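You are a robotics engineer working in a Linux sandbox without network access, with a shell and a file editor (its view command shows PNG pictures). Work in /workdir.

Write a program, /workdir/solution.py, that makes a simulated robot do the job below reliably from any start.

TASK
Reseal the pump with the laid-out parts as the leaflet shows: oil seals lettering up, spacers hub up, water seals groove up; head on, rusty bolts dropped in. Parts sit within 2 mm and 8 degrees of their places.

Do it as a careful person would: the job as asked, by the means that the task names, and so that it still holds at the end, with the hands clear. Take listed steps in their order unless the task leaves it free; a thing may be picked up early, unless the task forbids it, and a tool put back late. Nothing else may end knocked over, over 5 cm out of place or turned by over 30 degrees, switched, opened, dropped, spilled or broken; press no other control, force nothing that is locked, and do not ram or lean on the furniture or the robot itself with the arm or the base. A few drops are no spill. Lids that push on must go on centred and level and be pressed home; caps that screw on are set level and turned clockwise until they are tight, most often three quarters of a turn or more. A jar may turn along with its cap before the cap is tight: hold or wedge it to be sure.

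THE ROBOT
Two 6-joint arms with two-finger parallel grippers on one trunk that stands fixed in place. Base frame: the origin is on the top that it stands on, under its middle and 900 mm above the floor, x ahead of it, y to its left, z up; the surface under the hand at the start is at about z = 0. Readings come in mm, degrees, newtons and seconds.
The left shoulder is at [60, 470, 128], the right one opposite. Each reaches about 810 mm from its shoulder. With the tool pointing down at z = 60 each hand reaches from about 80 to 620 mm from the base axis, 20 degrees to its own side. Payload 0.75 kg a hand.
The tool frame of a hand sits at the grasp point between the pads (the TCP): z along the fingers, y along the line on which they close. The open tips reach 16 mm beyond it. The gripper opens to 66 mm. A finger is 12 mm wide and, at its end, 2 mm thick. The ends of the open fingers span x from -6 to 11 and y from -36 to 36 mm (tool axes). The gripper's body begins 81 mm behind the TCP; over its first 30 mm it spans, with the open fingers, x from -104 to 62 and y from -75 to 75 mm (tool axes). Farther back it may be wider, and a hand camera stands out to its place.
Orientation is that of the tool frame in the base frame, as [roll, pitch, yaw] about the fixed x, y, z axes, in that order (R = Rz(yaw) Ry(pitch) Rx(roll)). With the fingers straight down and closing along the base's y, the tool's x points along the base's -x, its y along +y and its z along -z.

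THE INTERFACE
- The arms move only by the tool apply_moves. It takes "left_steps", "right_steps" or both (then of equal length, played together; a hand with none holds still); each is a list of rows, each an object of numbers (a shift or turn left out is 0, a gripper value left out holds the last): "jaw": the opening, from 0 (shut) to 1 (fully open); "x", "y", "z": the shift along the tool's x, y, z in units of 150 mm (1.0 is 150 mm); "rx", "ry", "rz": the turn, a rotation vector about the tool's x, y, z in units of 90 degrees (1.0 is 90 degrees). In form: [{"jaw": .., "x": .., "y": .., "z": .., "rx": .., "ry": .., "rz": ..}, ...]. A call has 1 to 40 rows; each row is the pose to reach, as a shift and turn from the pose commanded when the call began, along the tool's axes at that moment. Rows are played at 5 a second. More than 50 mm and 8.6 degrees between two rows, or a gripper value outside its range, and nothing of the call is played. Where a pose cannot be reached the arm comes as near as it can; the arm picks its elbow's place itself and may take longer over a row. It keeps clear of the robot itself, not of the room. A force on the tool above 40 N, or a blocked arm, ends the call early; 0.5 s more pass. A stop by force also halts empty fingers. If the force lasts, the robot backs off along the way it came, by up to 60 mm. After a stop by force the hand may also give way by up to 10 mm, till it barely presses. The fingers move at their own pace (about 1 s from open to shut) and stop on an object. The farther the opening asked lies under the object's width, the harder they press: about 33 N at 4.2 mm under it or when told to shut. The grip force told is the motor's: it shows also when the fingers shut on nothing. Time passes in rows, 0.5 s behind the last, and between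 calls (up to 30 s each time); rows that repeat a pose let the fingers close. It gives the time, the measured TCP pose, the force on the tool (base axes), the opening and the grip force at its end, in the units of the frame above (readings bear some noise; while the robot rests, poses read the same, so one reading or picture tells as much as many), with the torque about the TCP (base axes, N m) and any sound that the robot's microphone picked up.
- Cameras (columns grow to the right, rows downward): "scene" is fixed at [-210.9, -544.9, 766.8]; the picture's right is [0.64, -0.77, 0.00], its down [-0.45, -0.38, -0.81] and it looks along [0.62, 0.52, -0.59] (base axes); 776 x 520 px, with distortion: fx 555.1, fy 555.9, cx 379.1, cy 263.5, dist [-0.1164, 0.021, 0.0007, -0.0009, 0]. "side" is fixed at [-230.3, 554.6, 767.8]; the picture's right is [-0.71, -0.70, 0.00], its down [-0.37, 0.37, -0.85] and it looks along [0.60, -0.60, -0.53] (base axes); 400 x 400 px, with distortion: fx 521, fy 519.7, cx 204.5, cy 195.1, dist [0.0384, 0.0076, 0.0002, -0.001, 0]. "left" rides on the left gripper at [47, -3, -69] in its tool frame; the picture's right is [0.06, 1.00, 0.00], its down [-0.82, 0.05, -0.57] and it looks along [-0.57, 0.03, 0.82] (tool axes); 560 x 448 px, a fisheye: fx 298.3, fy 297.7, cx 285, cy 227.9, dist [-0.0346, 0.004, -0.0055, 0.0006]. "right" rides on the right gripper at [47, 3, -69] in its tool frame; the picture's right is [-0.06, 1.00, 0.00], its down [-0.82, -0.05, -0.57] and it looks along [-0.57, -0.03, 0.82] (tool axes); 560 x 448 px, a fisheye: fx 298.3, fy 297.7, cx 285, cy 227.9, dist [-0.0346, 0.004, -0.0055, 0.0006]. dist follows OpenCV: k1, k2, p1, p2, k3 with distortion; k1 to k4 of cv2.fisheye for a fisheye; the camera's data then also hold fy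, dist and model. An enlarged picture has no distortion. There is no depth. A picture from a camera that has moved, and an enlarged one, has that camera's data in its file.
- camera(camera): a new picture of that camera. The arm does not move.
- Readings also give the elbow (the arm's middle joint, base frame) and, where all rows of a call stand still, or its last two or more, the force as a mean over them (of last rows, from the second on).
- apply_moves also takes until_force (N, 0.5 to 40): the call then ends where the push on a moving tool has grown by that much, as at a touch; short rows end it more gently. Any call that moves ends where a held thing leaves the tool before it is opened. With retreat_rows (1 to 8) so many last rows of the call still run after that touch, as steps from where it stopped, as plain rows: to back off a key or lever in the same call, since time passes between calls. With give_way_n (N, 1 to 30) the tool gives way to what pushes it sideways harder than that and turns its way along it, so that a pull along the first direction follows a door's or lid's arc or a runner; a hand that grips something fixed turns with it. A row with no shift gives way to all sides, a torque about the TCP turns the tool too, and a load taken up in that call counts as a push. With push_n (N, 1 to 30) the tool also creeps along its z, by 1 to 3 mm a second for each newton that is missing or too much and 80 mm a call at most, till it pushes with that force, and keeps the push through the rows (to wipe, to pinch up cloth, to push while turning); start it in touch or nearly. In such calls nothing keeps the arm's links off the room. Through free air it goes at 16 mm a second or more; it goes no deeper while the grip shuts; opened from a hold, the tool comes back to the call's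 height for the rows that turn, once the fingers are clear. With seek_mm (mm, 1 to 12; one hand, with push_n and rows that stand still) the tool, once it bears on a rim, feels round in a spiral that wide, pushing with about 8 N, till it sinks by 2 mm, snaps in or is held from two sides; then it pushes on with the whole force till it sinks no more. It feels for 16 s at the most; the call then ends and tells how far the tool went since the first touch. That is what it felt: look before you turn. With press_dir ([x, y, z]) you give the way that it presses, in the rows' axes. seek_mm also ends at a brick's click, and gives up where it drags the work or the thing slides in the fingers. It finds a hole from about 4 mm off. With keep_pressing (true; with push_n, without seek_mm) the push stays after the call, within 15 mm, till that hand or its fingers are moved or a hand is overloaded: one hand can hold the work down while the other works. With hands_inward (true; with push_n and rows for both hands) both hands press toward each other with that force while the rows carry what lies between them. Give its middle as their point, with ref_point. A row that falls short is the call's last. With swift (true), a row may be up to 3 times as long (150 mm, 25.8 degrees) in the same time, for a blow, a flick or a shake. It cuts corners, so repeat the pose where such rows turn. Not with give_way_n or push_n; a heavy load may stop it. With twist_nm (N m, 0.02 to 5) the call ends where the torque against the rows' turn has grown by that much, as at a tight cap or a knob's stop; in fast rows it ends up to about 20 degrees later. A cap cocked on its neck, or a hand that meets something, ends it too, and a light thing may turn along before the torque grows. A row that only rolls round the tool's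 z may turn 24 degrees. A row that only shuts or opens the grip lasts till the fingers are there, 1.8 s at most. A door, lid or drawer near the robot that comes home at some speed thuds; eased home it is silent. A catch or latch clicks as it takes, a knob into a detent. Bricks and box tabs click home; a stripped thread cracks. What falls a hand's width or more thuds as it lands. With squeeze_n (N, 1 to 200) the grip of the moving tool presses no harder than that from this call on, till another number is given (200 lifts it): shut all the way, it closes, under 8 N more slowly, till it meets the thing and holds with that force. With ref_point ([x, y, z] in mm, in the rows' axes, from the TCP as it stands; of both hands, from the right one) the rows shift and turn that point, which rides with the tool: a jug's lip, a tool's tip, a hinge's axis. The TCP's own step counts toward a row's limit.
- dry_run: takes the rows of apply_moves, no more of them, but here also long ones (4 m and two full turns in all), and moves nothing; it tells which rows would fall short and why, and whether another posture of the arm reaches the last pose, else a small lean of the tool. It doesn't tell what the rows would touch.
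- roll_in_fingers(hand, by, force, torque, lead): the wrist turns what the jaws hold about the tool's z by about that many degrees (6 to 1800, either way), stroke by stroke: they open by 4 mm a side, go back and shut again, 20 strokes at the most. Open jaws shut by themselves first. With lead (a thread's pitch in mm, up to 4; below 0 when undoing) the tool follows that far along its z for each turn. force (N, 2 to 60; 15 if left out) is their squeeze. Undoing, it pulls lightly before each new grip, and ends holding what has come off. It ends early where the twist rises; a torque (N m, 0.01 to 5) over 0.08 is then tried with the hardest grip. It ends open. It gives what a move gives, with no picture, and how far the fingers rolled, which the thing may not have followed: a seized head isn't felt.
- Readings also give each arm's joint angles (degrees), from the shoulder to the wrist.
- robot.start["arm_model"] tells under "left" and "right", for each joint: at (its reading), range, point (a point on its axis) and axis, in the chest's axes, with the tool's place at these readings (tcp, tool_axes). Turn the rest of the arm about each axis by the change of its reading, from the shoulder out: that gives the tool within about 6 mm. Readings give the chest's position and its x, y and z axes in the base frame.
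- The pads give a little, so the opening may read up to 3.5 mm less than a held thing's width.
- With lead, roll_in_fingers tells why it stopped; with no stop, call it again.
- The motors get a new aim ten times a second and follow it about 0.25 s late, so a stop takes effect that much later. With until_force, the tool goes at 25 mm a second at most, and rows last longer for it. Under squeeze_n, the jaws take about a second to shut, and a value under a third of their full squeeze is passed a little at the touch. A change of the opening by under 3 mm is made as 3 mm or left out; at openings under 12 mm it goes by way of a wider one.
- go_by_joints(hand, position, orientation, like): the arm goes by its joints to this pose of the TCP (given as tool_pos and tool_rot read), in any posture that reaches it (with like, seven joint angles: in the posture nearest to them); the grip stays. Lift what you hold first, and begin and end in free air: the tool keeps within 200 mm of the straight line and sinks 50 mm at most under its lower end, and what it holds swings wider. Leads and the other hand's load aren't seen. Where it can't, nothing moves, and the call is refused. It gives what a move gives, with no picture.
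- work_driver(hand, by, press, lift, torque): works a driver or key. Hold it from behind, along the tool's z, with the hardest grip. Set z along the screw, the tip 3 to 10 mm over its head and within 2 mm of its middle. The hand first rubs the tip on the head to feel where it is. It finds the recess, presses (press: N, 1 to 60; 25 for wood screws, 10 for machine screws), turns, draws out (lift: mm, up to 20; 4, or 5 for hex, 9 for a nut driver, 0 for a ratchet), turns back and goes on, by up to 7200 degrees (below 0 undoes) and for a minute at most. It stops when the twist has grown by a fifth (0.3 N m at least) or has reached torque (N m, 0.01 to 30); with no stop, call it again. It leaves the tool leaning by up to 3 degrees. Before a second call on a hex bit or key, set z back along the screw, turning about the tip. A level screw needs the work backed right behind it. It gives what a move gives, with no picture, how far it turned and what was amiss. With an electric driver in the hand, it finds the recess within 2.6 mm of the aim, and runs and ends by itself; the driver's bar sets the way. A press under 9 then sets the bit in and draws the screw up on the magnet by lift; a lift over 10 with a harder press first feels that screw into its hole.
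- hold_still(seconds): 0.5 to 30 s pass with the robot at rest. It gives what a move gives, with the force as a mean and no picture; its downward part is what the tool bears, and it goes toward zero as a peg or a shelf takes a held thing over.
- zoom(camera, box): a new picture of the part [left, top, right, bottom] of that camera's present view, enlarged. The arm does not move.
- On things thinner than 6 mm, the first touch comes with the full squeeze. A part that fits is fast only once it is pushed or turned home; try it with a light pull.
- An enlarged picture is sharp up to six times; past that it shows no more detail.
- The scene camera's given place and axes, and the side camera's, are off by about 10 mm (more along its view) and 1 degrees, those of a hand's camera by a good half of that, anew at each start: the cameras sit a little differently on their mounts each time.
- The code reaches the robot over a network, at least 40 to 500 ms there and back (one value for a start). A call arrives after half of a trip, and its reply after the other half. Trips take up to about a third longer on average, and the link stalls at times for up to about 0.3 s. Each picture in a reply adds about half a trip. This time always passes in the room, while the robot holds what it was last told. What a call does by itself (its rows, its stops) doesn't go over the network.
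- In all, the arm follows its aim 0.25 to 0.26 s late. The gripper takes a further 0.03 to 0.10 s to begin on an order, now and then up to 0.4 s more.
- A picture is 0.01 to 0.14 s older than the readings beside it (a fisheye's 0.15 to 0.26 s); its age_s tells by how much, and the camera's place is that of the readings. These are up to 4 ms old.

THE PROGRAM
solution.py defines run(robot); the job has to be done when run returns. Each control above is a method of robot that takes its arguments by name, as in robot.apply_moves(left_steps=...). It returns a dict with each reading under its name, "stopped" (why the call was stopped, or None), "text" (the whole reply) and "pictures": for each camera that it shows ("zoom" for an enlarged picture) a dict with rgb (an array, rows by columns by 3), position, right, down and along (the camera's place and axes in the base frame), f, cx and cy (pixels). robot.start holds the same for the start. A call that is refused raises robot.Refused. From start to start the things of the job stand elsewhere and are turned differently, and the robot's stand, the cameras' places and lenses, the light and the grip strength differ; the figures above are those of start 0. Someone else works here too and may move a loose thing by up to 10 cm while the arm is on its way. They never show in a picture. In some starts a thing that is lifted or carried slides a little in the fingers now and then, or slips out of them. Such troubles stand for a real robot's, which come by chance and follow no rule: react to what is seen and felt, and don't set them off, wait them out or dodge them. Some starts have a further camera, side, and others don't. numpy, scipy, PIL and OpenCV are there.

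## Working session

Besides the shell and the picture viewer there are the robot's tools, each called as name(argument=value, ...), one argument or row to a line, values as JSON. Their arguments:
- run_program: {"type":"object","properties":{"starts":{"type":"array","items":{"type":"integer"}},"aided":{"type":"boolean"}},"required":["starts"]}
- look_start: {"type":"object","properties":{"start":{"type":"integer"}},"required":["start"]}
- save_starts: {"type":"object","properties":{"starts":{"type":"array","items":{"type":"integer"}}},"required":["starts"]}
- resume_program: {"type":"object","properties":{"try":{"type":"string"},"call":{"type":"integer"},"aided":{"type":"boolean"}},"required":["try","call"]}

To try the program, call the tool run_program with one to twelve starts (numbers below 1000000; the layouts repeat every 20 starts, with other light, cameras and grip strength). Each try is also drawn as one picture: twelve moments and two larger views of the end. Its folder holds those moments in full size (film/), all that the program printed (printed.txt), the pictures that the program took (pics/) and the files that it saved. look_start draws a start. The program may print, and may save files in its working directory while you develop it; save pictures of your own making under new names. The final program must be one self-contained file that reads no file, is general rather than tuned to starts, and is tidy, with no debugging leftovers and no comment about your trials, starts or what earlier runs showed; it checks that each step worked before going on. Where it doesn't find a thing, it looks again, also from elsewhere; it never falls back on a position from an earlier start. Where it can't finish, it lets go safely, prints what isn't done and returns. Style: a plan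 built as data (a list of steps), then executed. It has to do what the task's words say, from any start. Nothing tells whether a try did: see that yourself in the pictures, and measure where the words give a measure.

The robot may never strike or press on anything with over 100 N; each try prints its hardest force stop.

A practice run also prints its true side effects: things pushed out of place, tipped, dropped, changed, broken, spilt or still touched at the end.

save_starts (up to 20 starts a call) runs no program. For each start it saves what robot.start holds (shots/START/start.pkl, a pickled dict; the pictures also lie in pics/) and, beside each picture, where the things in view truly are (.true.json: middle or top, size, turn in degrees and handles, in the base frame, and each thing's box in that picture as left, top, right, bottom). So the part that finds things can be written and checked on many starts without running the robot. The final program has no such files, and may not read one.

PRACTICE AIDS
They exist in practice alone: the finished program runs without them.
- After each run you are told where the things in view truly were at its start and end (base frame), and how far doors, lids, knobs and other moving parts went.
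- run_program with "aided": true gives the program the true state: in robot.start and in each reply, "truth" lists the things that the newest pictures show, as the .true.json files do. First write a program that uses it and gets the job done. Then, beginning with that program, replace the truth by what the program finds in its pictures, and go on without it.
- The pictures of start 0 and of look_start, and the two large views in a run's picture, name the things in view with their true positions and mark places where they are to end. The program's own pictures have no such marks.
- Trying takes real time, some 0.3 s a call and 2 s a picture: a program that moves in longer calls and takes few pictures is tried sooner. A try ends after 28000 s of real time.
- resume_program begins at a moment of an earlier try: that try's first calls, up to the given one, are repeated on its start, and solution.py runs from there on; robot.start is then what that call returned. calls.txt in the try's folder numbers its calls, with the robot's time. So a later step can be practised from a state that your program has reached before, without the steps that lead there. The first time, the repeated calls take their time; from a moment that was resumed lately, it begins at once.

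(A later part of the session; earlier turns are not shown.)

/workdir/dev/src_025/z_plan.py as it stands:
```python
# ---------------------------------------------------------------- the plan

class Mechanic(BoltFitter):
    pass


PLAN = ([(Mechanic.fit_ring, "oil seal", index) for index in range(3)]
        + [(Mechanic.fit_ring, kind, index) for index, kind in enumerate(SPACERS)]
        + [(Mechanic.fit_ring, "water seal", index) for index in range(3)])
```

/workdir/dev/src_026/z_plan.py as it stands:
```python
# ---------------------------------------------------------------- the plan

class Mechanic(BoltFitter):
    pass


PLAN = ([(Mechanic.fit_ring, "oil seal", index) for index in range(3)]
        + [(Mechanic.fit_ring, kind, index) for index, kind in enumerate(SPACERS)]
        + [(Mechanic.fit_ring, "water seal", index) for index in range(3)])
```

```bash
cd /workdir; wc -l dev/src/*; cat dev/src/k_bolts.py
```

```text
   661 dev/src/a_core.py
   183 dev/src/b_edges.py
   144 dev/src/c_parts.py
   123 dev/src/d_map.py
   206 dev/src/e_see.py
   111 dev/src/f_bench.py
   182 dev/src/g_stock.py
   191 dev/src/h_handle.py
   173 dev/src/i_rings.py
   234 dev/src/j_head.py
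   128 dev/src/k_bolts.py
    60 dev/src/z_plan.py
  2396 total
# ---------------------------------------------------------------- dropping the bolts in

BOLT_TILT = 18.0
# The way of a bolt's tip into a boss: mm toward its low side, mm up, share of the tilt.
BOLT_HOOK = [(-2.2, -3, 1), (1.5, -4, 1), (1.0, -5, 0.5), (0, -7, 0), (0, -11, 0)]
STANDING_BOLT = BOSS_HEIGHT + 16


class BoltFitter(HeadFitter):
    """Drops bolts into the head's bosses."""

    @property
    def head(self):
        return next(part for part in self.parts if part.kind == "head")

    def bolt_over(self, part, boss, way, side, beyond, up, share):
        """The tool's pose that holds a bolt's tip over a boss.

        The bolt leans toward one finger, for it would swivel if it leant any other way.
        """
        low, rot = side * rot_z(way)[:, 1], attitude(way + 180)
        rot = turn(np.cross(UP, low) * share * BOLT_TILT) @ swing(rot @ part.hold.rot[:, 2], UP) @ rot
        return pose_at(boss + beyond * low + up * UP, part.hold(-BOLT_LENGTH * UP), rot)

    def approach(self, part, boss):
        """The hand's heading and the side to which the bolt leans; None if this grip allows none."""
        def nearness(option):
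            tilted, deep = (self.head.pose.inv() @ pose for pose in option[1])
            gaps = [gap_to_head(tilted(finger_points(10)), STANDING_BOLT).min() - 4,
                    gap_to_head(tilted(part.hold(np.outer((3, -3, -9, -15), UP)))).min() - 9,
                    gap_to_head(deep(finger_points(14)), STANDING_BOLT).min() - 1]
            clear = min(gaps) > -2.5 and all(clearance.clear(pose(BODY), 5) for pose in option[1])
            return 4 * sum(max(0, 1.5 - gap) for gap in gaps) if clear else math.inf

        arm, clearance, options = self.left, Clearance(self.bench, 14), []
        for way, side in product(range(-180, 180, 5), (-1, 1)):
            poses = [self.bolt_over(part, boss, way, side, *step) for step in (BOLT_HOOK[1], BOLT_HOOK[-1])]
            cost = sum(arm.strain(arm.joints(pose)) for pose in poses) / 2
            options.append((cost, poses, way, side))
        best = cheapest(options, nearness)
        return best and best[2:]

    def sight_bolt(self, part, index):
        """Measure the held bolt and its boss in one picture; gives the approach, or None for a poor grip."""
        arm, boss = self.left, self.bosses[index]
        approach = self.approach(part, boss)
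        if approach is None:
            return None
        self.go(arm, self.bolt_over(part, boss, *approach, 32 * math.tan(math.radians(BOLT_TILT)), 32, 1),
                load=load_points(part))
        self.check_held(part, arm)
        picture = arm.zoom(np.r_[[boss], arm.true_pose()(load_points(part))], 10)
        if self.measure_hold(part, arm, picture) < HELD or not suits_fitting(part):
            return None
        fit = see_boss(picture, boss, 4.5)
        note("boss", index, fit.pose.p - boss, fit.share, approach, arm.q)
        if fit.share > 0.6:
            boss[:] = fit.pose.p
        return approach

    def hook_in(self, part, index, approach):
        """Dip the low edge of a bolt's tip into a boss, draw it across and stand it up; gives whether it is in."""
        arm, boss, tip = self.left, self.bosses[index], part.hold(-BOLT_LENGTH * UP)
        at, beyond = partial(self.bolt_over, part, boss, *approach), BOLT_HOOK[0][0]
        arm.move(at(beyond + 3, 12, 1), at(beyond, 8, 1), at(beyond, 5, 1), pace=5)
        arm.align(tip, at(beyond, 0, 1)(tip), 0.7, 4)
        arm.move(*[at(*step) for step in BOLT_HOOK], pace=1.5, rest=2)
        note("tip", (arm.true_pose()(tip) - boss) @ rot_z(approach[0]))
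        if shank_in_boss(arm.zoom(boss, 16), boss) and arm.true_pose()(tip)[2] < boss[2] - 7:
            return True
        arm.move(at(0, 8, 0), at(3, 18, 0.5), pace=5)
        return False

    def bolt_height(self, index):
        """How high the bolt in a boss stands, as seen from where it was let go; None if there is none."""
        arm, boss, view = self.left, self.bosses[index], self.bolt_views[index]
        if norm(arm.true_pose().p - view.p) > 8:
            self.go(arm, view, 30)
        return see_standing_bolt(arm.zoom(boss + 12 * UP, 24), boss)

    def drop_bolt(self, part, index):
        arm = self.left
        self.bosses.setdefault(index, self.head.pose(HOLES[index] + BOSS_HEIGHT * UP))
        for _ in range(10):
            if part.hold is None:
                self.fetch(part)
            approach = self.sight_bolt(part, index)
            if approach is None:
                self.put_down(part, arm)
            elif self.hook_in(part, index, approach):
                break
        else:
            raise Failed("the bolt does not go into its hole")
        arm.grip(14)
        part.hold, part.pose = None, Pose(self.bosses[index], LEVEL)
        self.bolt_views[index] = arm.true_pose().shifted(14 * UP - 42 * rot_z(approach[0])[:, 0])
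        arm.move(arm.true_pose().shifted(14 * UP), self.bolt_views[index], pace=8)
        arm.grip(30)
        height = self.bolt_height(index)
        note("RESULT bolt", index, height)
        if height is None:
            raise Lost("the bolt is not in its hole")

    def work_head_about(self, attempt):
        """Twist the head to and fro by an outer tower, drawing it every way in turn."""
        arm, phase = self.left, np.linspace(0, 2 * math.pi, 81)[1:]
        self.close_on_tower(self.head, arm, tower_grasp(-90, -5).shifted(30 * (-1) ** attempt * EY))
        start = arm.true_pose()
        out = rot_z(heading(start.p - arm.kin.shoulder))
        petals = np.sin(1.5 * phase)[:, None] * np.c_[np.cos(phase / 2 + attempt), np.sin(phase / 2 + attempt), 0 * phase]
        arm.move(*[pose_at(start(TIP) + out @ (petal * (3, 7, 0)), TIP, rot_z(twist) @ start.rot)
                   for petal, twist in zip(petals, 2 * np.sin(10 * phase))], rest=2)
        arm.relax()
        self.head.hold = None
        arm.grip(38)
        arm.rise(30)

    def settle_bolts(self):
        """Bolts stand on the pump's top where the head sits a little off; work it about till all have dropped."""
        standing = sorted(self.bolt_views)
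        for attempt in range(12):
            note("STANDING", [(index, self.bolt_height(index)) for index in sorted(self.bolt_views)])
            while standing and self.bolt_height(standing[-1]) == 0:
                standing.pop()
            if not standing:
                return
            self.work_head_about(attempt)
        raise Failed("not all bolts drop into the pump")
```

```bash
cd /workdir; cat dev/src/z_plan.py; cat dev/exp10.py; cat dev/devlib.py; cat /tmp/a.py
```

```text
# ---------------------------------------------------------------- the plan

class Mechanic(BoltFitter):
    """Carries out the steps of the plan."""

    def empty_hands(self):
        for part in self.parts:
            if part.hold is not None and part.kind != "head":
                self.put_down(part, self.active)

    def choose(self, kind):
        parts = [part for part in self.parts if part.kind == kind and not part.fitted]
        if not parts:
            raise Lost("no %s was found" % kind)
        return min(parts, key=lambda part: radial(part.middle - self.left.kin.shoulder))

    def perform(self, step):
        """Do one step; where something is not found, look round again and start the step anew."""
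        trouble = None
        for _ in range(4):
            try:
                if trouble or self.pump is None:
                    self.empty_hands()
                    self.take_stock()
                if step.kind is None:
                    return step.action(self)
                part = self.choose(step.kind)
                step.action(self, part, step.place)
                part.fitted = True
                return
            except Lost as lost:
                note("LOST", lost)
                trouble = lost
        raise trouble

    def stand_clear(self):
        self.empty_hands()
        for arm in self.arms:
            park(arm)


Step = namedtuple("Step", "name action kind place", defaults=(None, None))
PLAN = ([Step("oil seal on plunger %d" % (k + 1), Mechanic.thread_ring, "oil seal", k) for k in range(3)]
        + [Step("%s on plunger %d" % (kind, k + 1), Mechanic.thread_ring, kind, k) for k, kind in enumerate(SPACERS)]
        + [Step("water seal on plunger %d" % (k + 1), Mechanic.lay_ring, "water seal", k) for k in range(3)]
        + [Step("head on the pump", Mechanic.fit_head, "head")]
        + [Step("bolt in boss %d" % (k + 1), Mechanic.drop_bolt, "bolt", k) for k in range(5)]
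        + [Step("all bolts down", Mechanic.settle_bolts)])


def run(robot):
    mechanic, steps = Mechanic(robot), list(PLAN)
    try:
        while steps:
            mechanic.perform(steps[0])
            steps.pop(0)
    except (Failed, robot.Refused) as trouble:
        print("Stopped: %s." % trouble)
        print("Not done: %s." % ", ".join(step.name for step in steps))
    mechanic.stand_clear()
import sys; sys.path.insert(0,'/workdir/dev')
from devlib import *
import resource, traceback
S=load()
from sol import *
note=lambda *a: S.note(*a)
CAP=42*60
def steps_for(k):
    return PLAN[9:] if k in SHORT else PLAN
SHORT=(20,33,36)
def run(robot):
    t0=time.time(); r=begin(S,robot); w=S.Mechanic(r); done=[]
    open('src.py','w').write(source())
    try:
        for n,step in enumerate(steps_for(which())):
            if time.time()-t0>CAP: note('TIME CAP'); break
            note('=== STEP',step[1],step[2],'t %.0f real %.0f cpu %.0f'%(w.left.reading['time'],time.time()-t0,time.process_time()))
            try: w.perform(*step); done.append('.')
            except Exception as e:
                note('FAILED',repr(e)); done.append('X')
                if not isinstance(e,S.Failed): note(traceback.format_exc())
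                if w.pump is None or step[1]=='head' or done.count('X')>2: break
                w.active.load=0; w.active.grip(40); w.active.rise(25)
                for p in w.parts: p.hold=None
            if n==0: savecal(w.arms,'cal.pkl')
            if (step[1],step[2]) in (('water seal',2),('head',0)): checkpoint(w,r,step[1][0])
        w.stand_clear()
    except Exception: note(traceback.format_exc())
    print(''.join(done),'calls',r.n,'real %.0f cpu %.0f rss %d'%(time.time()-t0,time.process_time(),resource.getrusage(0).ru_maxrss/1024))
import sys, pickle, time, os, glob, types, builtins, json
import numpy as np
np.set_printoptions(suppress=True,linewidth=200,precision=2)
def source(): return '\n\n'.join(open(f).read().rstrip()+'\n' for f in sorted(glob.glob('/workdir/dev/src/*.py')))
def load():
    m=types.ModuleType('sol'); src=source(); fn='/tmp/sol_%d.py'%(hash(src)%10**8); open(fn,'w').write(src); exec(compile(src,fn,'exec'),m.__dict__); sys.modules['sol']=m; return m
class Proxy:
    """logs every call to log.pkl (a stream)"""
    def __init__(s,robot):
        s._r=robot; s.start=robot.start; s.Refused=robot.Refused; s._f=open('log.pkl','wb'); s.n=0; s._dump(('start',{},robot.start)); s.out=open('out.txt','w')
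    def _dump(s,e):
        import cv2
        n,k,r=e; r=dict(r)
        if r.get('pictures'): r['pictures']={c:dict(p,rgb=cv2.imencode('.png',p['rgb'],[cv2.IMWRITE_PNG_COMPRESSION,1])[1]) for c,p in r['pictures'].items()}
        pickle.dump((n,k,r),s._f); s._f.flush()
    def say(s,*a): builtins.print('[%d]'%s.n,*a,file=s.out,flush=True)
    def __getattr__(s,name):
        def f(**k):
            t=time.time(); r=getattr(s._r,name)(**k); s.n+=1; s._dump((name,k,dict(r,real=time.time()-t)))
            if r.get('stopped'): s.say('STOPPED',r['stopped'])
            return r
        return f
def readlog(run):
    import cv2
    f=open(f'/workdir/runs/{run}/log.pkl','rb'); L=[]
    while True:
        try: L.append(pickle.load(f))
        except Exception: break
    return L
def dec(r):
    import cv2
    r=dict(r)
    if r.get('pictures'): r['pictures']={c:dict(p,rgb=cv2.imdecode(p['rgb'],1)) for c,p in r['pictures'].items()}
    return r
class Fake:
    def __init__(s,L): s.start=dec(L[0][2]); s.Refused=Exception
def rebuild(S,run,upto=None):
    """arms and pictures of a logged run (pictures carry .n, the call number)"""
    L=readlog(run); rb=Fake(L); arms={h:S.Arm(rb,h) for h in S.HANDS}; P=[]
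    for n,(name,k,r) in enumerate(L[:upto]):
        if n==0: continue
        if 'left_tool_pos' in r:
            for a in arms.values(): a.note(r)
        if name in('camera','zoom') and k['camera'] in arms:
            p=S.Picture(list(dec(r)['pictures'].values())[0],arms[k['camera']]); p.n=n; P.append(p)
    return L,arms,P
def truth(i):
    T={}
    for c in ['scene','left','right','side']:
        for th in json.load(open(f'/workdir/shots/{i%20}/pics/000_{c}.true.json'))['things']: T[(th['name'],tuple(th['centre']))]=th
    return list(T.values())
def calibrated(S,run,upto=None):
    """rebuild + calibration from the first 20 survey pictures, cached"""
    L,arms,P=rebuild(S,run,upto); f=f'/workdir/runs/{run}/cal.pkl'
    if not os.path.exists(f):
        sv=[]
        for h in S.HANDS: sv+=[p for p in P if p.arm is arms[h] and p.dist is not None][:len(S.SURVEY)]
        X=S.calibrate(list(arms.values()),sv); savecal(arms.values(),f,X)
    loadcal(S,arms.values(),f)
    for p in P: p.locate()
    for a in arms.values():
        own=[p for p in P if p.arm is a and p.dist is not None][:len(S.SURVEY)]
        if len(own)==len(S.SURVEY): a.open_view=S.open_view(own)
    return L,arms,P
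def savecal(arms,f,X=None):
    pickle.dump(dict({a.hand:(a.offset,a.mount.p,a.mount.rot,a.given_mount.p,a.given_mount.rot,a.given_bias) for a in arms},X=X),open(f,'wb'))
def loadcal(S,arms,f):
    C=pickle.load(open(f,'rb'))
    for a in arms:
        c=C[a.hand]; a.offset=c[0]; a.mount=S.Pose(c[1],c[2]); a.given_mount=S.Pose(c[3],c[4]); a.given_bias=c[5]
    return C.get('X')
def show(ims,out='/tmp/m.png',cols=2,scale=1.0):
    sys.path.insert(0,'/workdir'); from mont import mont
    mont([np.ascontiguousarray(np.clip(i[...,::-1] if i.ndim==3 else i,0,255).astype(np.uint8)) for i in ims],out,cols,scale)
def gam(im,g=0.55): return (255*(np.clip(im,0,255)/255.)**g).astype(np.uint8)
def draw(p,outs,g=0.55,im=None,col=(0,255,0),sc=1):
    import cv2
    if im is None:
        im=gam(p.rgb,g).copy()
        if sc!=1: im=cv2.resize(im,None,fx=sc,fy=sc,interpolation=cv2.INTER_CUBIC)
    for o in (outs if isinstance(outs,list) else [outs]):
        for u,v in zip(p.project(o.points),o.visible):
            if v and np.abs(u).max()<3000: cv2.circle(im,tuple(np.int32(((u+0.5)*sc-0.5)*8).tolist()),8,col,-1,cv2.LINE_AA,3)
    return im
def commands(S,L,hand):
    """commanded pose after each call, None where unknown"""
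    from scipy.spatial.transform import Rotation
    out=[]; c=None
    for name,k,r in L:
        if name=='go_by_joints' and k['hand']==hand: c=S.Pose(k['position'],Rotation.from_euler('xyz',k['orientation'],degrees=True).as_matrix())
        if name=='apply_moves' and hand+'_steps' in k and c is not None:
            w=k[hand+'_steps'][-1]; c=c@S.Pose(150*np.array([w[a] for a in 'xyz']),S.turn(90*np.array([w['r'+a] for a in 'xyz'])))
            if r['stopped'] or 'out of reach' in r['text']: c=None
        out.append(c)
    return out
def fmt(a):
    if isinstance(a,(float,np.floating)): return '%.2f'%a
    if isinstance(a,(list,tuple)): return '['+' '.join(map(fmt,a))+']'
    return str(a)
def begin(S,robot):
    r=Proxy(robot); S.note=lambda *a: r.say(*map(fmt,a)); return r
def checkpoint(w,r,tag):
    for a in w.arms: a.robot=None
    pickle.dump(w,open('ck_%s.pkl'%tag,'wb'))
    for a in w.arms: a.robot=r
    r.say('CHECKPOINT',tag)
def restore(S,r,run,tag):
    w=pickle.load(open(f'/workdir/runs/{run}/ck_{tag}.pkl','rb'))
    for a in w.arms: a.robot=r
    savecal(w.arms,'cal.pkl')
    return w
def which():
    import re
    return int(re.search(r'start(\d+)',os.getcwd())[1])
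import sys; sys.path.insert(0,"/workdir/dev")
from boltlib import *
from sol import *
import time
np.set_printoptions(precision=0)
w=pickle.load(open('runs/027_start23/ck_h.pkl','rb')); arm=w.left
for sw in (0,-12,6):
  part=Part('bolt',None); h=nominal(dict(down=('left',-35,0))); part.hold=Pose(h.p,rot_y(sw)@h.rot); print('swivel',sw,suits_fitting(part))
  for x,y in ((385,160),(397,160),(390,210),(390,260),(385,310)):
    w.head.pose=Pose(vec(x,y,82),np.eye(3)); w.bench.pump=w.head.pose; t=time.time(); row=[]
    for i in range(5):
        boss=w.head.pose(HOLES[i]+24*UP); a=w.approach(part,boss)
        if a:
            qs=[arm.joints(w.bolt_over(part,boss,*a,*s)) for s in ((10.4,32,1),BOLT_HOOK[1],BOLT_HOOK[-1])]
            row.append('%s s%s'%(a,[min(99,round(min(99,arm.strain(q)))) for q in qs]))
        else: row.append('None')
    print(x,y,' '.join(row),'%.1f'%(time.time()-t))
```

```bash
cd /workdir; cat dev/src/a_core.py
```

```text
import math
from collections import namedtuple
from functools import partial
from itertools import product

import cv2
import numpy as np
from scipy import ndimage
from scipy.spatial.transform import Rotation

UP = np.array([0.0, 0.0, 1.0])
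EX, EY = np.eye(3)[:2]
HANDS = ("left", "right")


class Failed(Exception):
    """A step could not be done."""


class Lost(Failed):
    """A thing is not where it was thought to be; a new look round may help."""


# ---------------------------------------------------------------- geometry

def vec(*values):
    return np.array(values, float)


def norm(v):
    return float(np.linalg.norm(v))


def unit(v):
    v = np.asarray(v, float)
    return v / (np.linalg.norm(v, axis=-1, keepdims=True) + 1e-12)


def turn(rotvec):
    """Rotation matrix of a rotation vector in degrees."""
    return cv2.Rodrigues(np.radians(np.asarray(rotvec, float)))[0]


def turn_of(rot):
    return np.degrees(Rotation.from_matrix(rot).as_rotvec())


def rot_y(deg):
    c, s = math.cos(math.radians(deg)), math.sin(math.radians(deg))
    return np.array([[c, 0, s], [0, 1, 0], [-s, 0, c]])


def rot_z(deg):
    c, s = math.cos(math.radians(deg)), math.sin(math.radians(deg))
    return np.array([[c, -s, 0], [s, c, 0], [0, 0, 1]])


def swing(a, b):
    """The least rotation that takes direction a to direction b."""
    axis = np.cross(unit(a), unit(b))
    return turn(unit(axis) * math.degrees(math.atan2(norm(axis), unit(a) @ unit(b))))


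def angle_between(a, b):
    return math.degrees(math.acos(np.clip(unit(a) @ unit(b), -1, 1)))


def heading(v):
    return math.degrees(math.atan2(v[1], v[0]))


def wrap(deg):
    return (deg + 180) % 360 - 180


def nearest_rotation(m):
    u, _, vt = np.linalg.svd(m)
    return u @ vt


def attitude(yaw, lean=0.0):
    """Fingers down, the camera looking toward yaw; a positive lean raises the camera."""
    return rot_z(yaw) @ rot_y(180 + lean)


class Pose:
    """A rigid transform."""

    def __init__(self, p, rot):
        self.p, self.rot = np.asarray(p, float), np.asarray(rot, float)

    def __matmul__(self, other):
        return Pose(self.p + self.rot @ other.p, self.rot @ other.rot)

    def __call__(self, points):
        return np.asarray(points, float) @ self.rot.T + self.p

    def inv(self):
        return Pose(-self.rot.T @ self.p, self.rot.T)

    def shifted(self, d):
        return Pose(self.p + d, self.rot)

    def toward(self, other, part):
        w = turn_of(self.rot.T @ other.rot)
        return Pose(self.p + part * (other.p - self.p), self.rot @ turn(part * w))


def pose_at(point, in_tool, rot):
    """The tool pose of this rotation that brings a point of the tool to a place."""
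    return Pose(point - rot @ in_tool, rot)


class Kinematics:
    """An arm with a spherical wrist, its lengths taken from the robot's arm model."""

    JOINTS = [0, 1, 3, 4, 5, 6]

    def __init__(self, model, chest):
        axes = unit(np.array(model["axis"])[self.JOINTS])
        points = np.array(model["point"])[self.JOINTS] + chest
        link = Pose(np.zeros(3), np.eye(3))
        zero_axes, zero_points = [], []
        for axis, point, at in zip(axes, points, np.array(model["at"])[self.JOINTS]):
            zero_axes.append(link.rot @ axis)
            zero_points.append(link(point))
            back = turn(-at * axis)
            link = link @ Pose(point - back @ point, back)
        self.sign = np.round(np.sum(zero_axes, axis=1))
        self.range = np.array(model["range"])[self.JOINTS]
        self.shoulder = zero_points[1]
        upper = zero_points[2] - self.shoulder
        self.upper = norm(upper)
        self.crank = math.degrees(math.atan2(upper[0], upper[2]))
        self.fore = norm(zero_points[4] - zero_points[2])
        self.hand = norm(link(np.array(model["tcp"]) + chest) - zero_points[4])

    def frames(self, q):
        """The elbow, the wrist and the tool's pose."""
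        t = q * self.sign
        base = rot_z(t[0])
        elbow = self.shoulder + self.upper * (base @ rot_y(t[1] + self.crank))[:, 2]
        fore = base @ rot_y(t[1] + t[2])
        wrist = elbow + self.fore * fore[:, 2]
        rot = fore @ rot_z(t[3]) @ rot_y(t[4]) @ rot_z(t[5])
        return elbow, wrist, Pose(wrist + self.hand * rot[:, 2], rot)

    def forward(self, q):
        return self.frames(q)[2]

    def inverse(self, pose, near=None):
        """Joint angles with the wrist bent down (or nearest to `near`); None out of reach."""
        w = pose.p - self.hand * pose.rot[:, 2] - self.shoulder
        bend = (w @ w - self.upper ** 2 - self.fore ** 2) / (2 * self.upper * self.fore)
        if abs(bend) > 1:
            if near is None:
                return None
            bend = np.sign(bend)
        bend = math.acos(bend)
        rise = math.atan2(math.hypot(w[0], w[1]), w[2]) - math.atan2(
            self.fore * math.sin(bend), self.upper + self.fore * math.cos(bend))
        t = [heading(w), math.degrees(rise) - self.crank, math.degrees(bend) + self.crank]
        m = (rot_z(t[0]) @ rot_y(t[1] + t[2])).T @ pose.rot
        t += [heading(m[:, 2]), math.degrees(math.acos(np.clip(m[2, 2], -1, 1))),
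              heading((-m[2, 0], m[2, 1]))]
        q = np.array(t) * self.sign
        if near is None:
            return q
        other = q * [1, 1, 1, 1, -1, 1] + [0, 0, 0, 180, 0, 180]
        options = [near + wrap(o - near) for o in (q, other)]
        return min(options, key=lambda o: np.abs(o - near).sum())

    def jacobian(self, q, in_tool):
        """Shift of a point of the tool (mm) and the tool's turn, per degree of each joint."""
        here = self.forward(q)
        columns = []
        for d in np.eye(6) * 0.01:
            there = self.forward(q + d)
            spin = there.rot @ here.rot.T
            columns.append(np.r_[there(in_tool) - here(in_tool),
                                 np.degrees([spin[2, 1], spin[0, 2], spin[1, 0]])] * 100)
        return np.array(columns).T


# ---------------------------------------------------------------- pictures

class Picture:
    """A hand camera's picture; its pose follows the arm's present calibration."""

    def __init__(self, data, arm):
        self.rgb = np.ascontiguousarray(data["rgb"])
        self.height, self.width = self.rgb.shape[:2]
        self.focal = vec(data["f"], data.get("fy", data["f"]))
        self.centre = vec(data["cx"], data["cy"])
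        self.dist = np.array(data["dist"], float) if data.get("model") == "fisheye" else None
        axes = np.array([data["right"], data["down"], data["along"]], float).T
        self.given = Pose(data["position"], nearest_rotation(axes))
        self.arm, self.jaw, self.tool_read = arm, arm.jaw, arm.read_pose()
        self.locate()

    def locate(self):
        self.q = self.arm.joints_of_camera(self.given, self.tool_read)
        self.tool = self.arm.true_pose(self.q)
        self.camera = self.tool @ self.arm.mount

    def stretch(self, angle):
        k, a = self.dist, angle * angle
        return 1 + a * (k[0] + a * (k[1] + a * (k[2] + a * k[3])))

    def pixels(self, local):
        """Pixels of points given in the camera's frame."""
        if self.dist is None:
            return self.centre + self.focal * local[..., :2] / np.maximum(local[..., 2:], 1e-6)
        r = np.hypot(local[..., 0], local[..., 1]) + 1e-12
        angle = np.minimum(np.arctan2(r, local[..., 2]), 1.25)
        return self.centre + self.focal * local[..., :2] * (angle * self.stretch(angle) / r)[..., None]

    def project(self, points):
        return self.pixels((np.asarray(points, float) - self.camera.p) @ self.camera.rot)

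    def rays(self, uv):
        """Directions of pixels in the camera's frame."""
        xy = (np.asarray(uv, float) - self.centre) / self.focal
        if self.dist is None:
            return unit(np.concatenate([xy, np.ones_like(xy[..., :1])], -1))
        r = np.linalg.norm(xy, axis=-1, keepdims=True) + 1e-12
        angle = r
        for _ in range(8):
            angle = r / self.stretch(np.minimum(angle, 1.25))
        return np.concatenate([xy / r * np.sin(angle), np.cos(angle)], -1)

    def on_level(self, uv, z):
        d = self.rays(uv) @ self.camera.rot.T
        return self.camera.p + d * ((z - self.camera.p[2]) / d[..., 2])[..., None]

    def shows(self, uv, margin=0):
        inside = ((uv[..., 0] >= margin) & (uv[..., 0] <= self.width - 1 - margin)
                  & (uv[..., 1] >= margin) & (uv[..., 1] <= self.height - 1 - margin))
        if self.dist is None:
            return inside
        return inside & (np.linalg.norm((uv - self.centre) / self.focal, axis=-1) < 0.93)

    def sample(self, image, uv):
        """Values of an image of this picture's size at a 2-D array of pixels."""
        uv = uv.astype(np.float32)
        return cv2.remap(image, uv[..., 0], uv[..., 1], cv2.INTER_LINEAR,
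                         borderMode=cv2.BORDER_REPLICATE)

    def gray(self):
        return cv2.cvtColor(self.rgb.astype(np.float32), cv2.COLOR_RGB2GRAY)


# ---------------------------------------------------------------- the arm

OPEN = 66.0
TIP = vec(2.8, 0.5, 16)  # the middle of the fingers' ends, in the tool's frame
WAIST, SHOULDER, ELBOW, FOREARM, WRIST, ROLL = range(6)
STIFFNESS = vec(0.75, 3.6, 3.8, 1.0, 1.5, 0.5)  # N m a degree


class Arm:
    """One arm: its calibration, its commanded pose and its moves, all in true coordinates."""

    def __init__(self, robot, hand):
        start = robot.start
        self.robot, self.hand, self.side = robot, hand, 1 if hand == "left" else -1
        self.kin = Kinematics(start["arm_model"][hand], np.array(start["chest position"]))
        self.reading = start
        self.q = np.array(start[hand + "_joint angles"])[Kinematics.JOINTS]
        self.note(start)
        self.command, self.load = self.read_pose(), 0.0
        self.offset = np.zeros(6)
        camera = start["pictures"][hand]
        axes = nearest_rotation(np.array([camera["right"], camera["down"], camera["along"]]).T)
        self.given_mount = self.read_pose().inv() @ Pose(camera["position"], axes)
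        self.given_bias = np.zeros(3)
        self.mount = self.given_mount
        self.lens = Picture(camera, self)

    def read_pose(self):
        rot = Rotation.from_euler("xyz", self.reading[self.hand + "_tool_rot"], degrees=True)
        return Pose(self.reading[self.hand + "_tool_pos"], rot.as_matrix())

    def note(self, reading):
        self.reading = reading
        self.jaw = reading[self.hand + "_gripper_width"]
        near = np.array(reading[self.hand + "_joint angles"])[Kinematics.JOINTS]
        self.q = self.kin.inverse(self.read_pose(), near)

    def joints_of_camera(self, given, tool_read):
        pose = given.shifted(-self.given_bias) @ self.given_mount.inv()
        return self.kin.inverse(pose, self.kin.inverse(tool_read, self.q))

    def true_pose(self, q=None):
        return self.kin.forward((self.q if q is None else q) + self.offset)

    def joints(self, pose, near=None):
        """Joint readings at which the tool truly has this pose."""
        q = self.kin.inverse(pose, None if near is None else near + self.offset)
        return None if q is None else q - self.offset

    def margin(self, q):
        """Degrees that this posture keeps from the joints' limits and from singular postures."""
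        if q is None:
            return -99.0
        limits = min((q - self.kin.range[:, 0]).min(), (self.kin.range[:, 1] - q).min())
        return min(limits, q[2] - self.kin.crank - 10, abs(q[4]) - 12)

    def strain(self, q):
        """How ill a posture suits fine work; infinite if it cannot be taken."""
        if self.margin(q) < 3 or q[ELBOW] < 42:
            return math.inf
        return (max(0, 62 - q[ELBOW]) + 0.4 * max(0, abs(q[FOREARM]) - 55) + max(0, 30 - q[WRIST])
                + 0.1 * max(0, abs(q[ROLL]) - 90) + 0.3 * max(0, q[WRIST] - 110))

    def look(self):
        data = self.robot.camera(camera=self.hand)["pictures"][self.hand]
        return self.seen(data)

    def zoom(self, points, margin=0.0):
        """An enlarged picture round these points."""
        points = np.atleast_2d(points)
        camera = self.true_pose() @ self.mount
        uv = self.lens.pixels(camera.inv()(points))
        pad = margin * self.lens.focal[0] / norm(points.mean(0) - camera.p)
        half = min(max((uv.max(0) - uv.min(0)).max() / 2 + pad, 42), 200)
        size = vec(self.lens.width, self.lens.height)
        middle = np.clip((uv.max(0) + uv.min(0)) / 2, half, size - half)
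        box = [int(round(v)) for v in np.r_[middle - half, middle + half]]
        return self.seen(self.robot.zoom(camera=self.hand, box=box)["pictures"]["zoom"])

    def seen(self, data):
        picture = Picture(data, self)
        self.q = picture.q
        return picture

    def play(self, poses, jaws, **options):
        """Send commanded poses as rows, in as few calls as the limits allow; gives why it stopped."""
        queue, last = [], self.command
        for pose, jaw in zip(poses, jaws):
            count = math.ceil(max(norm(pose.p - last.p) / 48, norm(turn_of(last.rot.T @ pose.rot)) / 8, 1))
            queue += [(last.toward(pose, (k + 1) / count), jaw) for k in range(count)]
            last = pose
        stopped = None
        while queue and not stopped:
            rows = []
            for pose, jaw in queue[:40]:
                step = self.command.inv() @ pose
                spin = turn_of(step.rot)
                if norm(spin) > 150:
                    break
                row = dict(zip(("x", "y", "z", "rx", "ry", "rz"),
                               map(float, np.r_[step.p / 150, spin / 90])))
                if jaw is not None:
                    row["jaw"] = float(np.clip(jaw / OPEN, 0, 1))
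                rows.append(row)
            self.note(self.robot.apply_moves(**{self.hand + "_steps": rows}, **options))
            self.command, queue = queue[len(rows) - 1][0], queue[len(rows):]
            stopped = self.reading["stopped"] or ("out of reach" in self.reading["text"] and "out of reach")
        if stopped:
            self.take_command()
        return stopped

    def droop(self, q):
        """How far each joint hangs behind its command by gravity, and trails it by friction."""
        elbow, wrist, tool = self.kin.frames(q)
        t = q * self.kin.sign
        fore = rot_z(t[0]) @ rot_y(t[1] + t[2])
        out = (elbow - self.kin.shoulder) @ rot_z(t[0])[:, 0] / self.kin.upper
        lever = np.cross(UP, tool.rot[:, 2])
        roll, pitch = lever @ fore[:, 2], lever @ (fore @ rot_z(t[3]))[:, 1]
        sag = vec(0, -0.56 - 0.84 * out, -0.48, 0.37 * roll, -0.18 * pitch, 0)
        friction = vec(0.14, 0.5 + 0.48 * abs(out), 0.38, 0.13, 0.16, 0.1)
        if self.load:
            extra = self.load * self.kin.jacobian(q, TIP)[2] * 57.3 / 1000 / STIFFNESS
            sag, friction = sag + extra, friction + 0.3 * np.abs(extra)
        return sag, friction

    def take_command(self):
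        """Give an absolute command for the present posture, so that the commanded pose is known."""
        pose = self.kin.forward(self.q + self.droop(self.q)[0])
        angles = Rotation.from_matrix(pose.rot).as_euler("xyz", degrees=True)
        try:
            self.note(self.robot.go_by_joints(hand=self.hand, position=pose.p.tolist(), orientation=angles.tolist(),
                                              like=self.reading[self.hand + "_joint angles"]))
        except self.robot.Refused:
            pose = self.read_pose()
        self.command = pose

    def steps(self, start, goal, pace, straight):
        """Joint angles from start to goal, along a line in space or in the joints."""
        a, b = self.kin.forward(start), self.kin.forward(goal)
        count = max(1, math.ceil(norm(b.p - a.p) / pace))
        while True:
            path = [start]
            for k in range(1, count + 1):
                q = start + (goal - start) * k / count
                path.append(self.kin.inverse(a.toward(b, k / count), q) if straight else q)
            poses = [self.kin.forward(q) for q in path]
            most = max(max(norm(v.p - u.p) / pace, norm(turn_of(u.rot.T @ v.rot)) / 5)
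                       for u, v in zip(poses, poses[1:]))
            if most <= 1.001:
                return path[1:]
            count = math.ceil(count * most)

    def follow(self, legs, jaw=None, rest=1, **options):
        """Go through legs of (joint angles, mm a row, straight).

        A joint that moves is led by its friction; one that stands keeps its command.
        """
        path, commands = [self.q], []
        for goal, pace, straight in legs:
            path += self.steps(path[-1], goal, pace, straight)
        sag, friction = self.droop(self.q)
        lead = np.clip(self.kin.inverse(self.command, self.q) - self.q - sag, -friction - 0.3, friction + 0.3)
        for before, q in zip(path, path[1:]):
            sag, friction = self.droop(q)
            moving = np.clip((q - before) / 0.04, -1, 1)
            lead = friction * moving + (1 - np.abs(moving)) * lead
            commands.append(self.kin.forward(q + sag + lead))
        commands += commands[-1:] * rest
        return self.play(commands, [jaw] * len(commands), **options)

    def move(self, *poses, pace=25.0, **options):
        """Go in straight lines through true poses."""
        legs, q = [], self.q
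        for pose in poses:
            q = self.joints(pose, q)
            legs.append((q, pace, True))
        return self.follow(legs, **options)

    def route(self, goal, height, pace=35.0):
        """Legs that rise, swing over at this height of the fingertips, and come down to a true pose."""
        legs = []
        for pose, near in ((self.true_pose(), self.q), (goal, None)):
            rise = max(0.0, height - pose(TIP)[2])
            while rise > 5 and self.margin(self.joints(pose.shifted(rise * UP))) < 0:
                rise -= 5
            legs.append((self.joints(pose.shifted(rise * UP), near), pace, near is not None))
        return legs + [(self.joints(goal), pace * 0.6, True)]

    def travel(self, goal, height, **options):
        return self.follow(self.route(goal, height), **options)

    def grip(self, width, squeeze=200):
        self.play([self.command] * 2, [width] * 2, squeeze_n=squeeze)

    def relax(self):
        """Stay in place, and press on nothing."""
        self.play([self.kin.forward(self.q + self.droop(self.q)[0])] * 2, [None] * 2)

    def lacking(self, point, target):
        """Turns of shoulder, forearm and wrist that bring a point of the tool to a target, and their mm."""
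        joints, turns = [SHOULDER, FOREARM, WRIST], np.zeros(6)
        slopes = self.kin.jacobian(self.q + self.offset, point)[:3]
        for _ in range(2):
            turns[joints] += np.linalg.solve(slopes[:, joints], target - self.true_pose(self.q + turns)(point))
        return turns, turns * np.linalg.norm(slopes, axis=0), slopes

    def above(self, pose, height):
        """Joint angles from which the shoulder alone lowers the tool by this height to a pose."""
        q = self.joints(pose, self.q)
        q[SHOULDER] += height / self.kin.jacobian(q, TIP)[2, SHOULDER]
        return q

    def align(self, point, target, within, tries=6):
        """Aim the wrist so that the shoulder alone will lower a point of the tool onto a target.

        The joints stick and slip, so each try backs off by a degree and lands anew.
        """
        extra = np.zeros(6)
        for _ in range(tries):
            turns, miss, slopes = self.lacking(point, target)
            if math.hypot(miss[FOREARM], miss[WRIST]) < within:
                break
            wanted = np.isin(np.arange(6), (FOREARM, WRIST)) & (np.abs(miss) > 0.6 * within)
            goal = self.q + wanted * turns
            back = wanted * np.where(slopes[2] > -0.3, 0.8, -0.8)
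            self.follow([(goal + back, 25, False), (goal + wanted * extra, 2, False)])
            extra = np.clip(extra + 0.6 * wanted * (goal - self.q), -0.5, 0.5)

    def lower(self, point, z, pace=3.0, urges=0, **options):
        """Bring a point of the tool to a level by the shoulder alone, urging it on where it stays higher."""
        def shoulder_turn():
            miss = z - self.true_pose()(point)[2]
            return np.eye(6)[SHOULDER] * miss / self.kin.jacobian(self.q, point)[2, SHOULDER]

        self.follow([(self.q + shoulder_turn(), pace, False)], **options)
        for _ in range(urges):
            if self.true_pose()(point)[2] > z + 0.6:
                aim = self.kin.forward(self.kin.inverse(self.command, self.q) + 0.8 * shoulder_turn())
                self.play([aim] * 2, [None] * 2)

    def rise(self, height, pace=8.0, **options):
        return self.move(self.true_pose().shifted(height * UP), pace=pace, **options)


# ---------------------------------------------------------------- self-calibration

def skew(v):
    return np.cross(np.eye(3), v[..., None, :])


def find_features(picture):
    gray = (255 * (picture.gray() / 255) ** 0.6).astype(np.uint8)
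    gray = cv2.resize(gray, None, fx=2, fy=2, interpolation=cv2.INTER_CUBIC)
    sift = cv2.SIFT_create(nfeatures=1500, contrastThreshold=0.012)
    keys, codes = sift.detectAndCompute(gray, cv2.resize(picture.arm.open_view, None, fx=2, fy=2))
    uv = (np.array([k.pt for k in keys]) + 0.25) / 2 - 0.5
    return picture.rays(uv), np.sqrt(codes / codes.sum(1, keepdims=True))


def feature_tracks(pictures):
    """Lists of (picture index, ray) that show one and the same spot of the room."""
    features = [find_features(p) for p in pictures]
    parent = {}

    def root(key):
        while parent.setdefault(key, key) != key:
            key = parent[key]
        return key

    for i, (rays_i, codes_i) in enumerate(features):
        for j, (rays_j, codes_j) in enumerate(features[:i]):
            likeness = codes_i @ codes_j.T
            best = likeness.argmax(1)
            top = np.sqrt(np.maximum(1 - np.partition(likeness, -2, axis=1)[:, -2:], 0))
            a = np.flatnonzero(top[:, 1] < 0.78 * top[:, 0])
            b = best[a]
            one, two = pictures[i].camera, pictures[j].camera
            plane = unit(np.cross(two.p - one.p, rays_i[a] @ one.rot.T))
            fits = np.abs(np.sum(plane * (rays_j[b] @ two.rot.T), 1)) < 0.22
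            a, b = a[fits], b[fits]
            if len(a) < 14:
                continue
            _, inlier = cv2.findEssentialMat(
                rays_i[a, :2] / rays_i[a, 2:], rays_j[b, :2] / rays_j[b, 2:], np.eye(3),
                cv2.RANSAC, 0.999, 0.003)
            if inlier is not None and inlier.sum() >= 14:
                for k in np.flatnonzero(inlier):
                    parent[root((i, a[k]))] = root((j, b[k]))
    groups = {}
    for key in list(parent):
        groups.setdefault(root(key), []).append(key)
    return [[(i, features[i][0][k]) for i, k in group] for group in groups.values()
            if len(group) >= 3 and len({i for i, _ in group}) == len(group)]


def crossing(origins, directions):
    """The point nearest to some rays, and how well they fix it."""
    across = np.eye(3) - directions[:, :, None] * directions[:, None, :]
    total = across.sum(0) + 1e-9 * np.eye(3)
    return np.linalg.solve(total, np.einsum("nij,nj->i", across, origins)), np.linalg.eigvalsh(total)[0]


def open_view(pictures):
    """The part of a hand camera's pictures that its own dark fingers leave free."""
    bright = np.percentile([p.gray() for p in pictures], 85, axis=0)
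    return cv2.erode(np.uint8(bright > 0.4 * np.percentile(bright, 80)), np.ones((11, 11)))


def fit_given_mount(arm, pictures):
    """How the camera's given place relates to the tool's reading."""
    rots = [p.tool_read.rot.T @ p.given.rot for p in pictures]
    rows = [np.c_[p.tool_read.rot, np.eye(3)] for p in pictures] + [0.2 * np.eye(6)[3:]]
    gaps = [p.given.p - p.tool_read.p for p in pictures] + [np.zeros(3)]
    x = np.linalg.lstsq(np.vstack(rows), np.concatenate(gaps), rcond=None)[0]
    arm.given_mount, arm.given_bias = Pose(x[:3], nearest_rotation(np.mean(rots, 0))), x[3:]
    arm.mount = arm.given_mount


def calibrate(arms, pictures):
    """Bundle adjustment of the joints' zero errors and the cameras' mounts; gives the spots."""
    for arm in arms:
        own = [p for p in pictures if p.arm is arm]
        arm.open_view, arm.offset = open_view(own), np.zeros(6)
        fit_given_mount(arm, own)
    for picture in pictures:
        picture.locate()
    tracks, spots = [], []
    for track in feature_tracks(pictures):
        spot, strength = crossing(np.array([pictures[i].camera.p for i, _ in track]),
                                  np.array([pictures[i].camera.rot @ ray for i, ray in track]))
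        if strength > 0.02:
            tracks.append(track)
            spots.append(spot)
    if len(tracks) < 60:
        raise Lost("too few features to calibrate the hand cameras")
    spots = np.array(spots)
    view = np.array([i for track in tracks for i, _ in track])
    spot = np.array([k for k, track in enumerate(tracks) for _ in track])
    ray = np.array([r for track in tracks for _, r in track])
    spread = np.r_[np.tile([2, 2, 2, 6, 2, 2, 6, 6, 8, 0.5, 0.5, 0.5], len(arms)),
                   np.tile([0.2, 0.2, 0.2, 0.03, 0.03, 0.03], len(pictures))]
    x = np.zeros(len(spread))
    first = 12 * len(arms)
    for scale in (30, 20, 10, 10, 5, 5, 3, 2, 1.5, 1, 1, 0.7, 0.7, 0.5, 0.5, 0.5, 0.5, 0.5):
        places, rots = [], []
        slopes = np.zeros((len(pictures), 6, len(x)))
        for i, picture in enumerate(pictures):
            k, arm, own = 12 * arms.index(picture.arm), picture.arm, slice(first + 6 * i, first + 6 * i + 6)
            places.append(picture.camera.p + x[own][:3])
            rots.append(turn(x[own][3:]) @ picture.camera.rot)
            slopes[i, :, k:k + 6] = arm.kin.jacobian(picture.q + arm.offset, arm.mount.p)
            slopes[i, :3, k + 6:k + 9] = slopes[i, 3:, k + 9:k + 12] = picture.tool.rot
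            slopes[i, :, own] = np.eye(6)
        to_spot = spots[spot] - np.array(places)[view]
        d, seen = unit(to_spot), np.einsum("nij,nj->ni", np.array(rots)[view], ray)
        error = 300 * (d - seen)
        miss = np.linalg.norm(error, axis=1)
        weight = 3 / np.sqrt(1 + (miss / scale) ** 2)[:, None, None]
        by_spot = (300 * weight * (np.eye(3) - d[:, :, None] * d[:, None, :])
                   / np.linalg.norm(to_spot, axis=1)[:, None, None])
        by_x = np.concatenate([-by_spot, np.radians(300) * weight * skew(seen)], 2) @ slopes[view]
        error = error[:, :, None] * weight
        own = np.tile(1e-5 * np.eye(3), (len(spots), 1, 1))
        mixed, pull = np.zeros((len(spots), 3, len(x))), np.zeros((len(spots), 3, 1))
        for total, term in ((own, by_spot), (mixed, by_x), (pull, error)):
            np.add.at(total, spot, by_spot.transpose(0, 2, 1) @ term)
        inverse = np.linalg.inv(own)
        flat, shared = by_x.reshape(-1, len(x)), mixed.reshape(-1, len(x))
        step = np.linalg.solve(
            flat.T @ flat - shared.T @ (inverse @ mixed).reshape(-1, len(x)) + np.diag(spread ** -2),
            shared.T @ (inverse @ pull).ravel() - flat.T @ error.ravel() - x / spread ** 2)
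        spots -= (inverse @ (pull + mixed @ step[:, None]))[:, :, 0]
        x += step
        for k, arm in enumerate(arms):
            part = x[12 * k:12 * k + 12]
            arm.offset = part[:6].copy()
            arm.mount = Pose(arm.given_mount.p + part[6:9], turn(part[9:]) @ arm.given_mount.rot)
        for picture in pictures:
            picture.locate()
    if np.median(miss) > 0.8:
        raise Lost("the hand cameras' pictures do not agree")
    good = np.bincount(spot, miss > 1, len(spots)) == 0
    return spots[good]


SURVEY = [  # x, y toward the hand's own side, z, yaw toward that side, lean, sideways lean
    (390, 240, 210, 0, 25, 0),
    (330, 130, 130, 50, 0, 0),
    (260, 120, 200, 20, 20, -15),
    (260, 20, 160, -60, 5, 0),
    (370, 60, 150, -110, -5, -10),
    (420, 20, 140, -45, -15, 0),
    (490, 120, 150, -20, -5, -10),
    (470, 200, 200, -80, 10, -15),
    (400, 200, 240, -130, 15, 10),
    (400, 160, 260, -30, -5, 20),
]


def survey_poses(arm, round_number):
    dx, dy, dz, dyaw = ((0, 0, 0, 0), (-30, 40, 10, 15), (-15, 70, 25, -20))[round_number % 3]
    for x, y, z, yaw, lean, sideways in SURVEY:
        yield Pose((x + dx, arm.side * (y + dy), z + dz),
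                   attitude(arm.side * (yaw + dyaw), lean) @ turn((arm.side * sideways, 0, 0)))


def park(arm):
    arm.travel(Pose((270, arm.side * 420, 240), attitude(-arm.side * 15)), 200)
```

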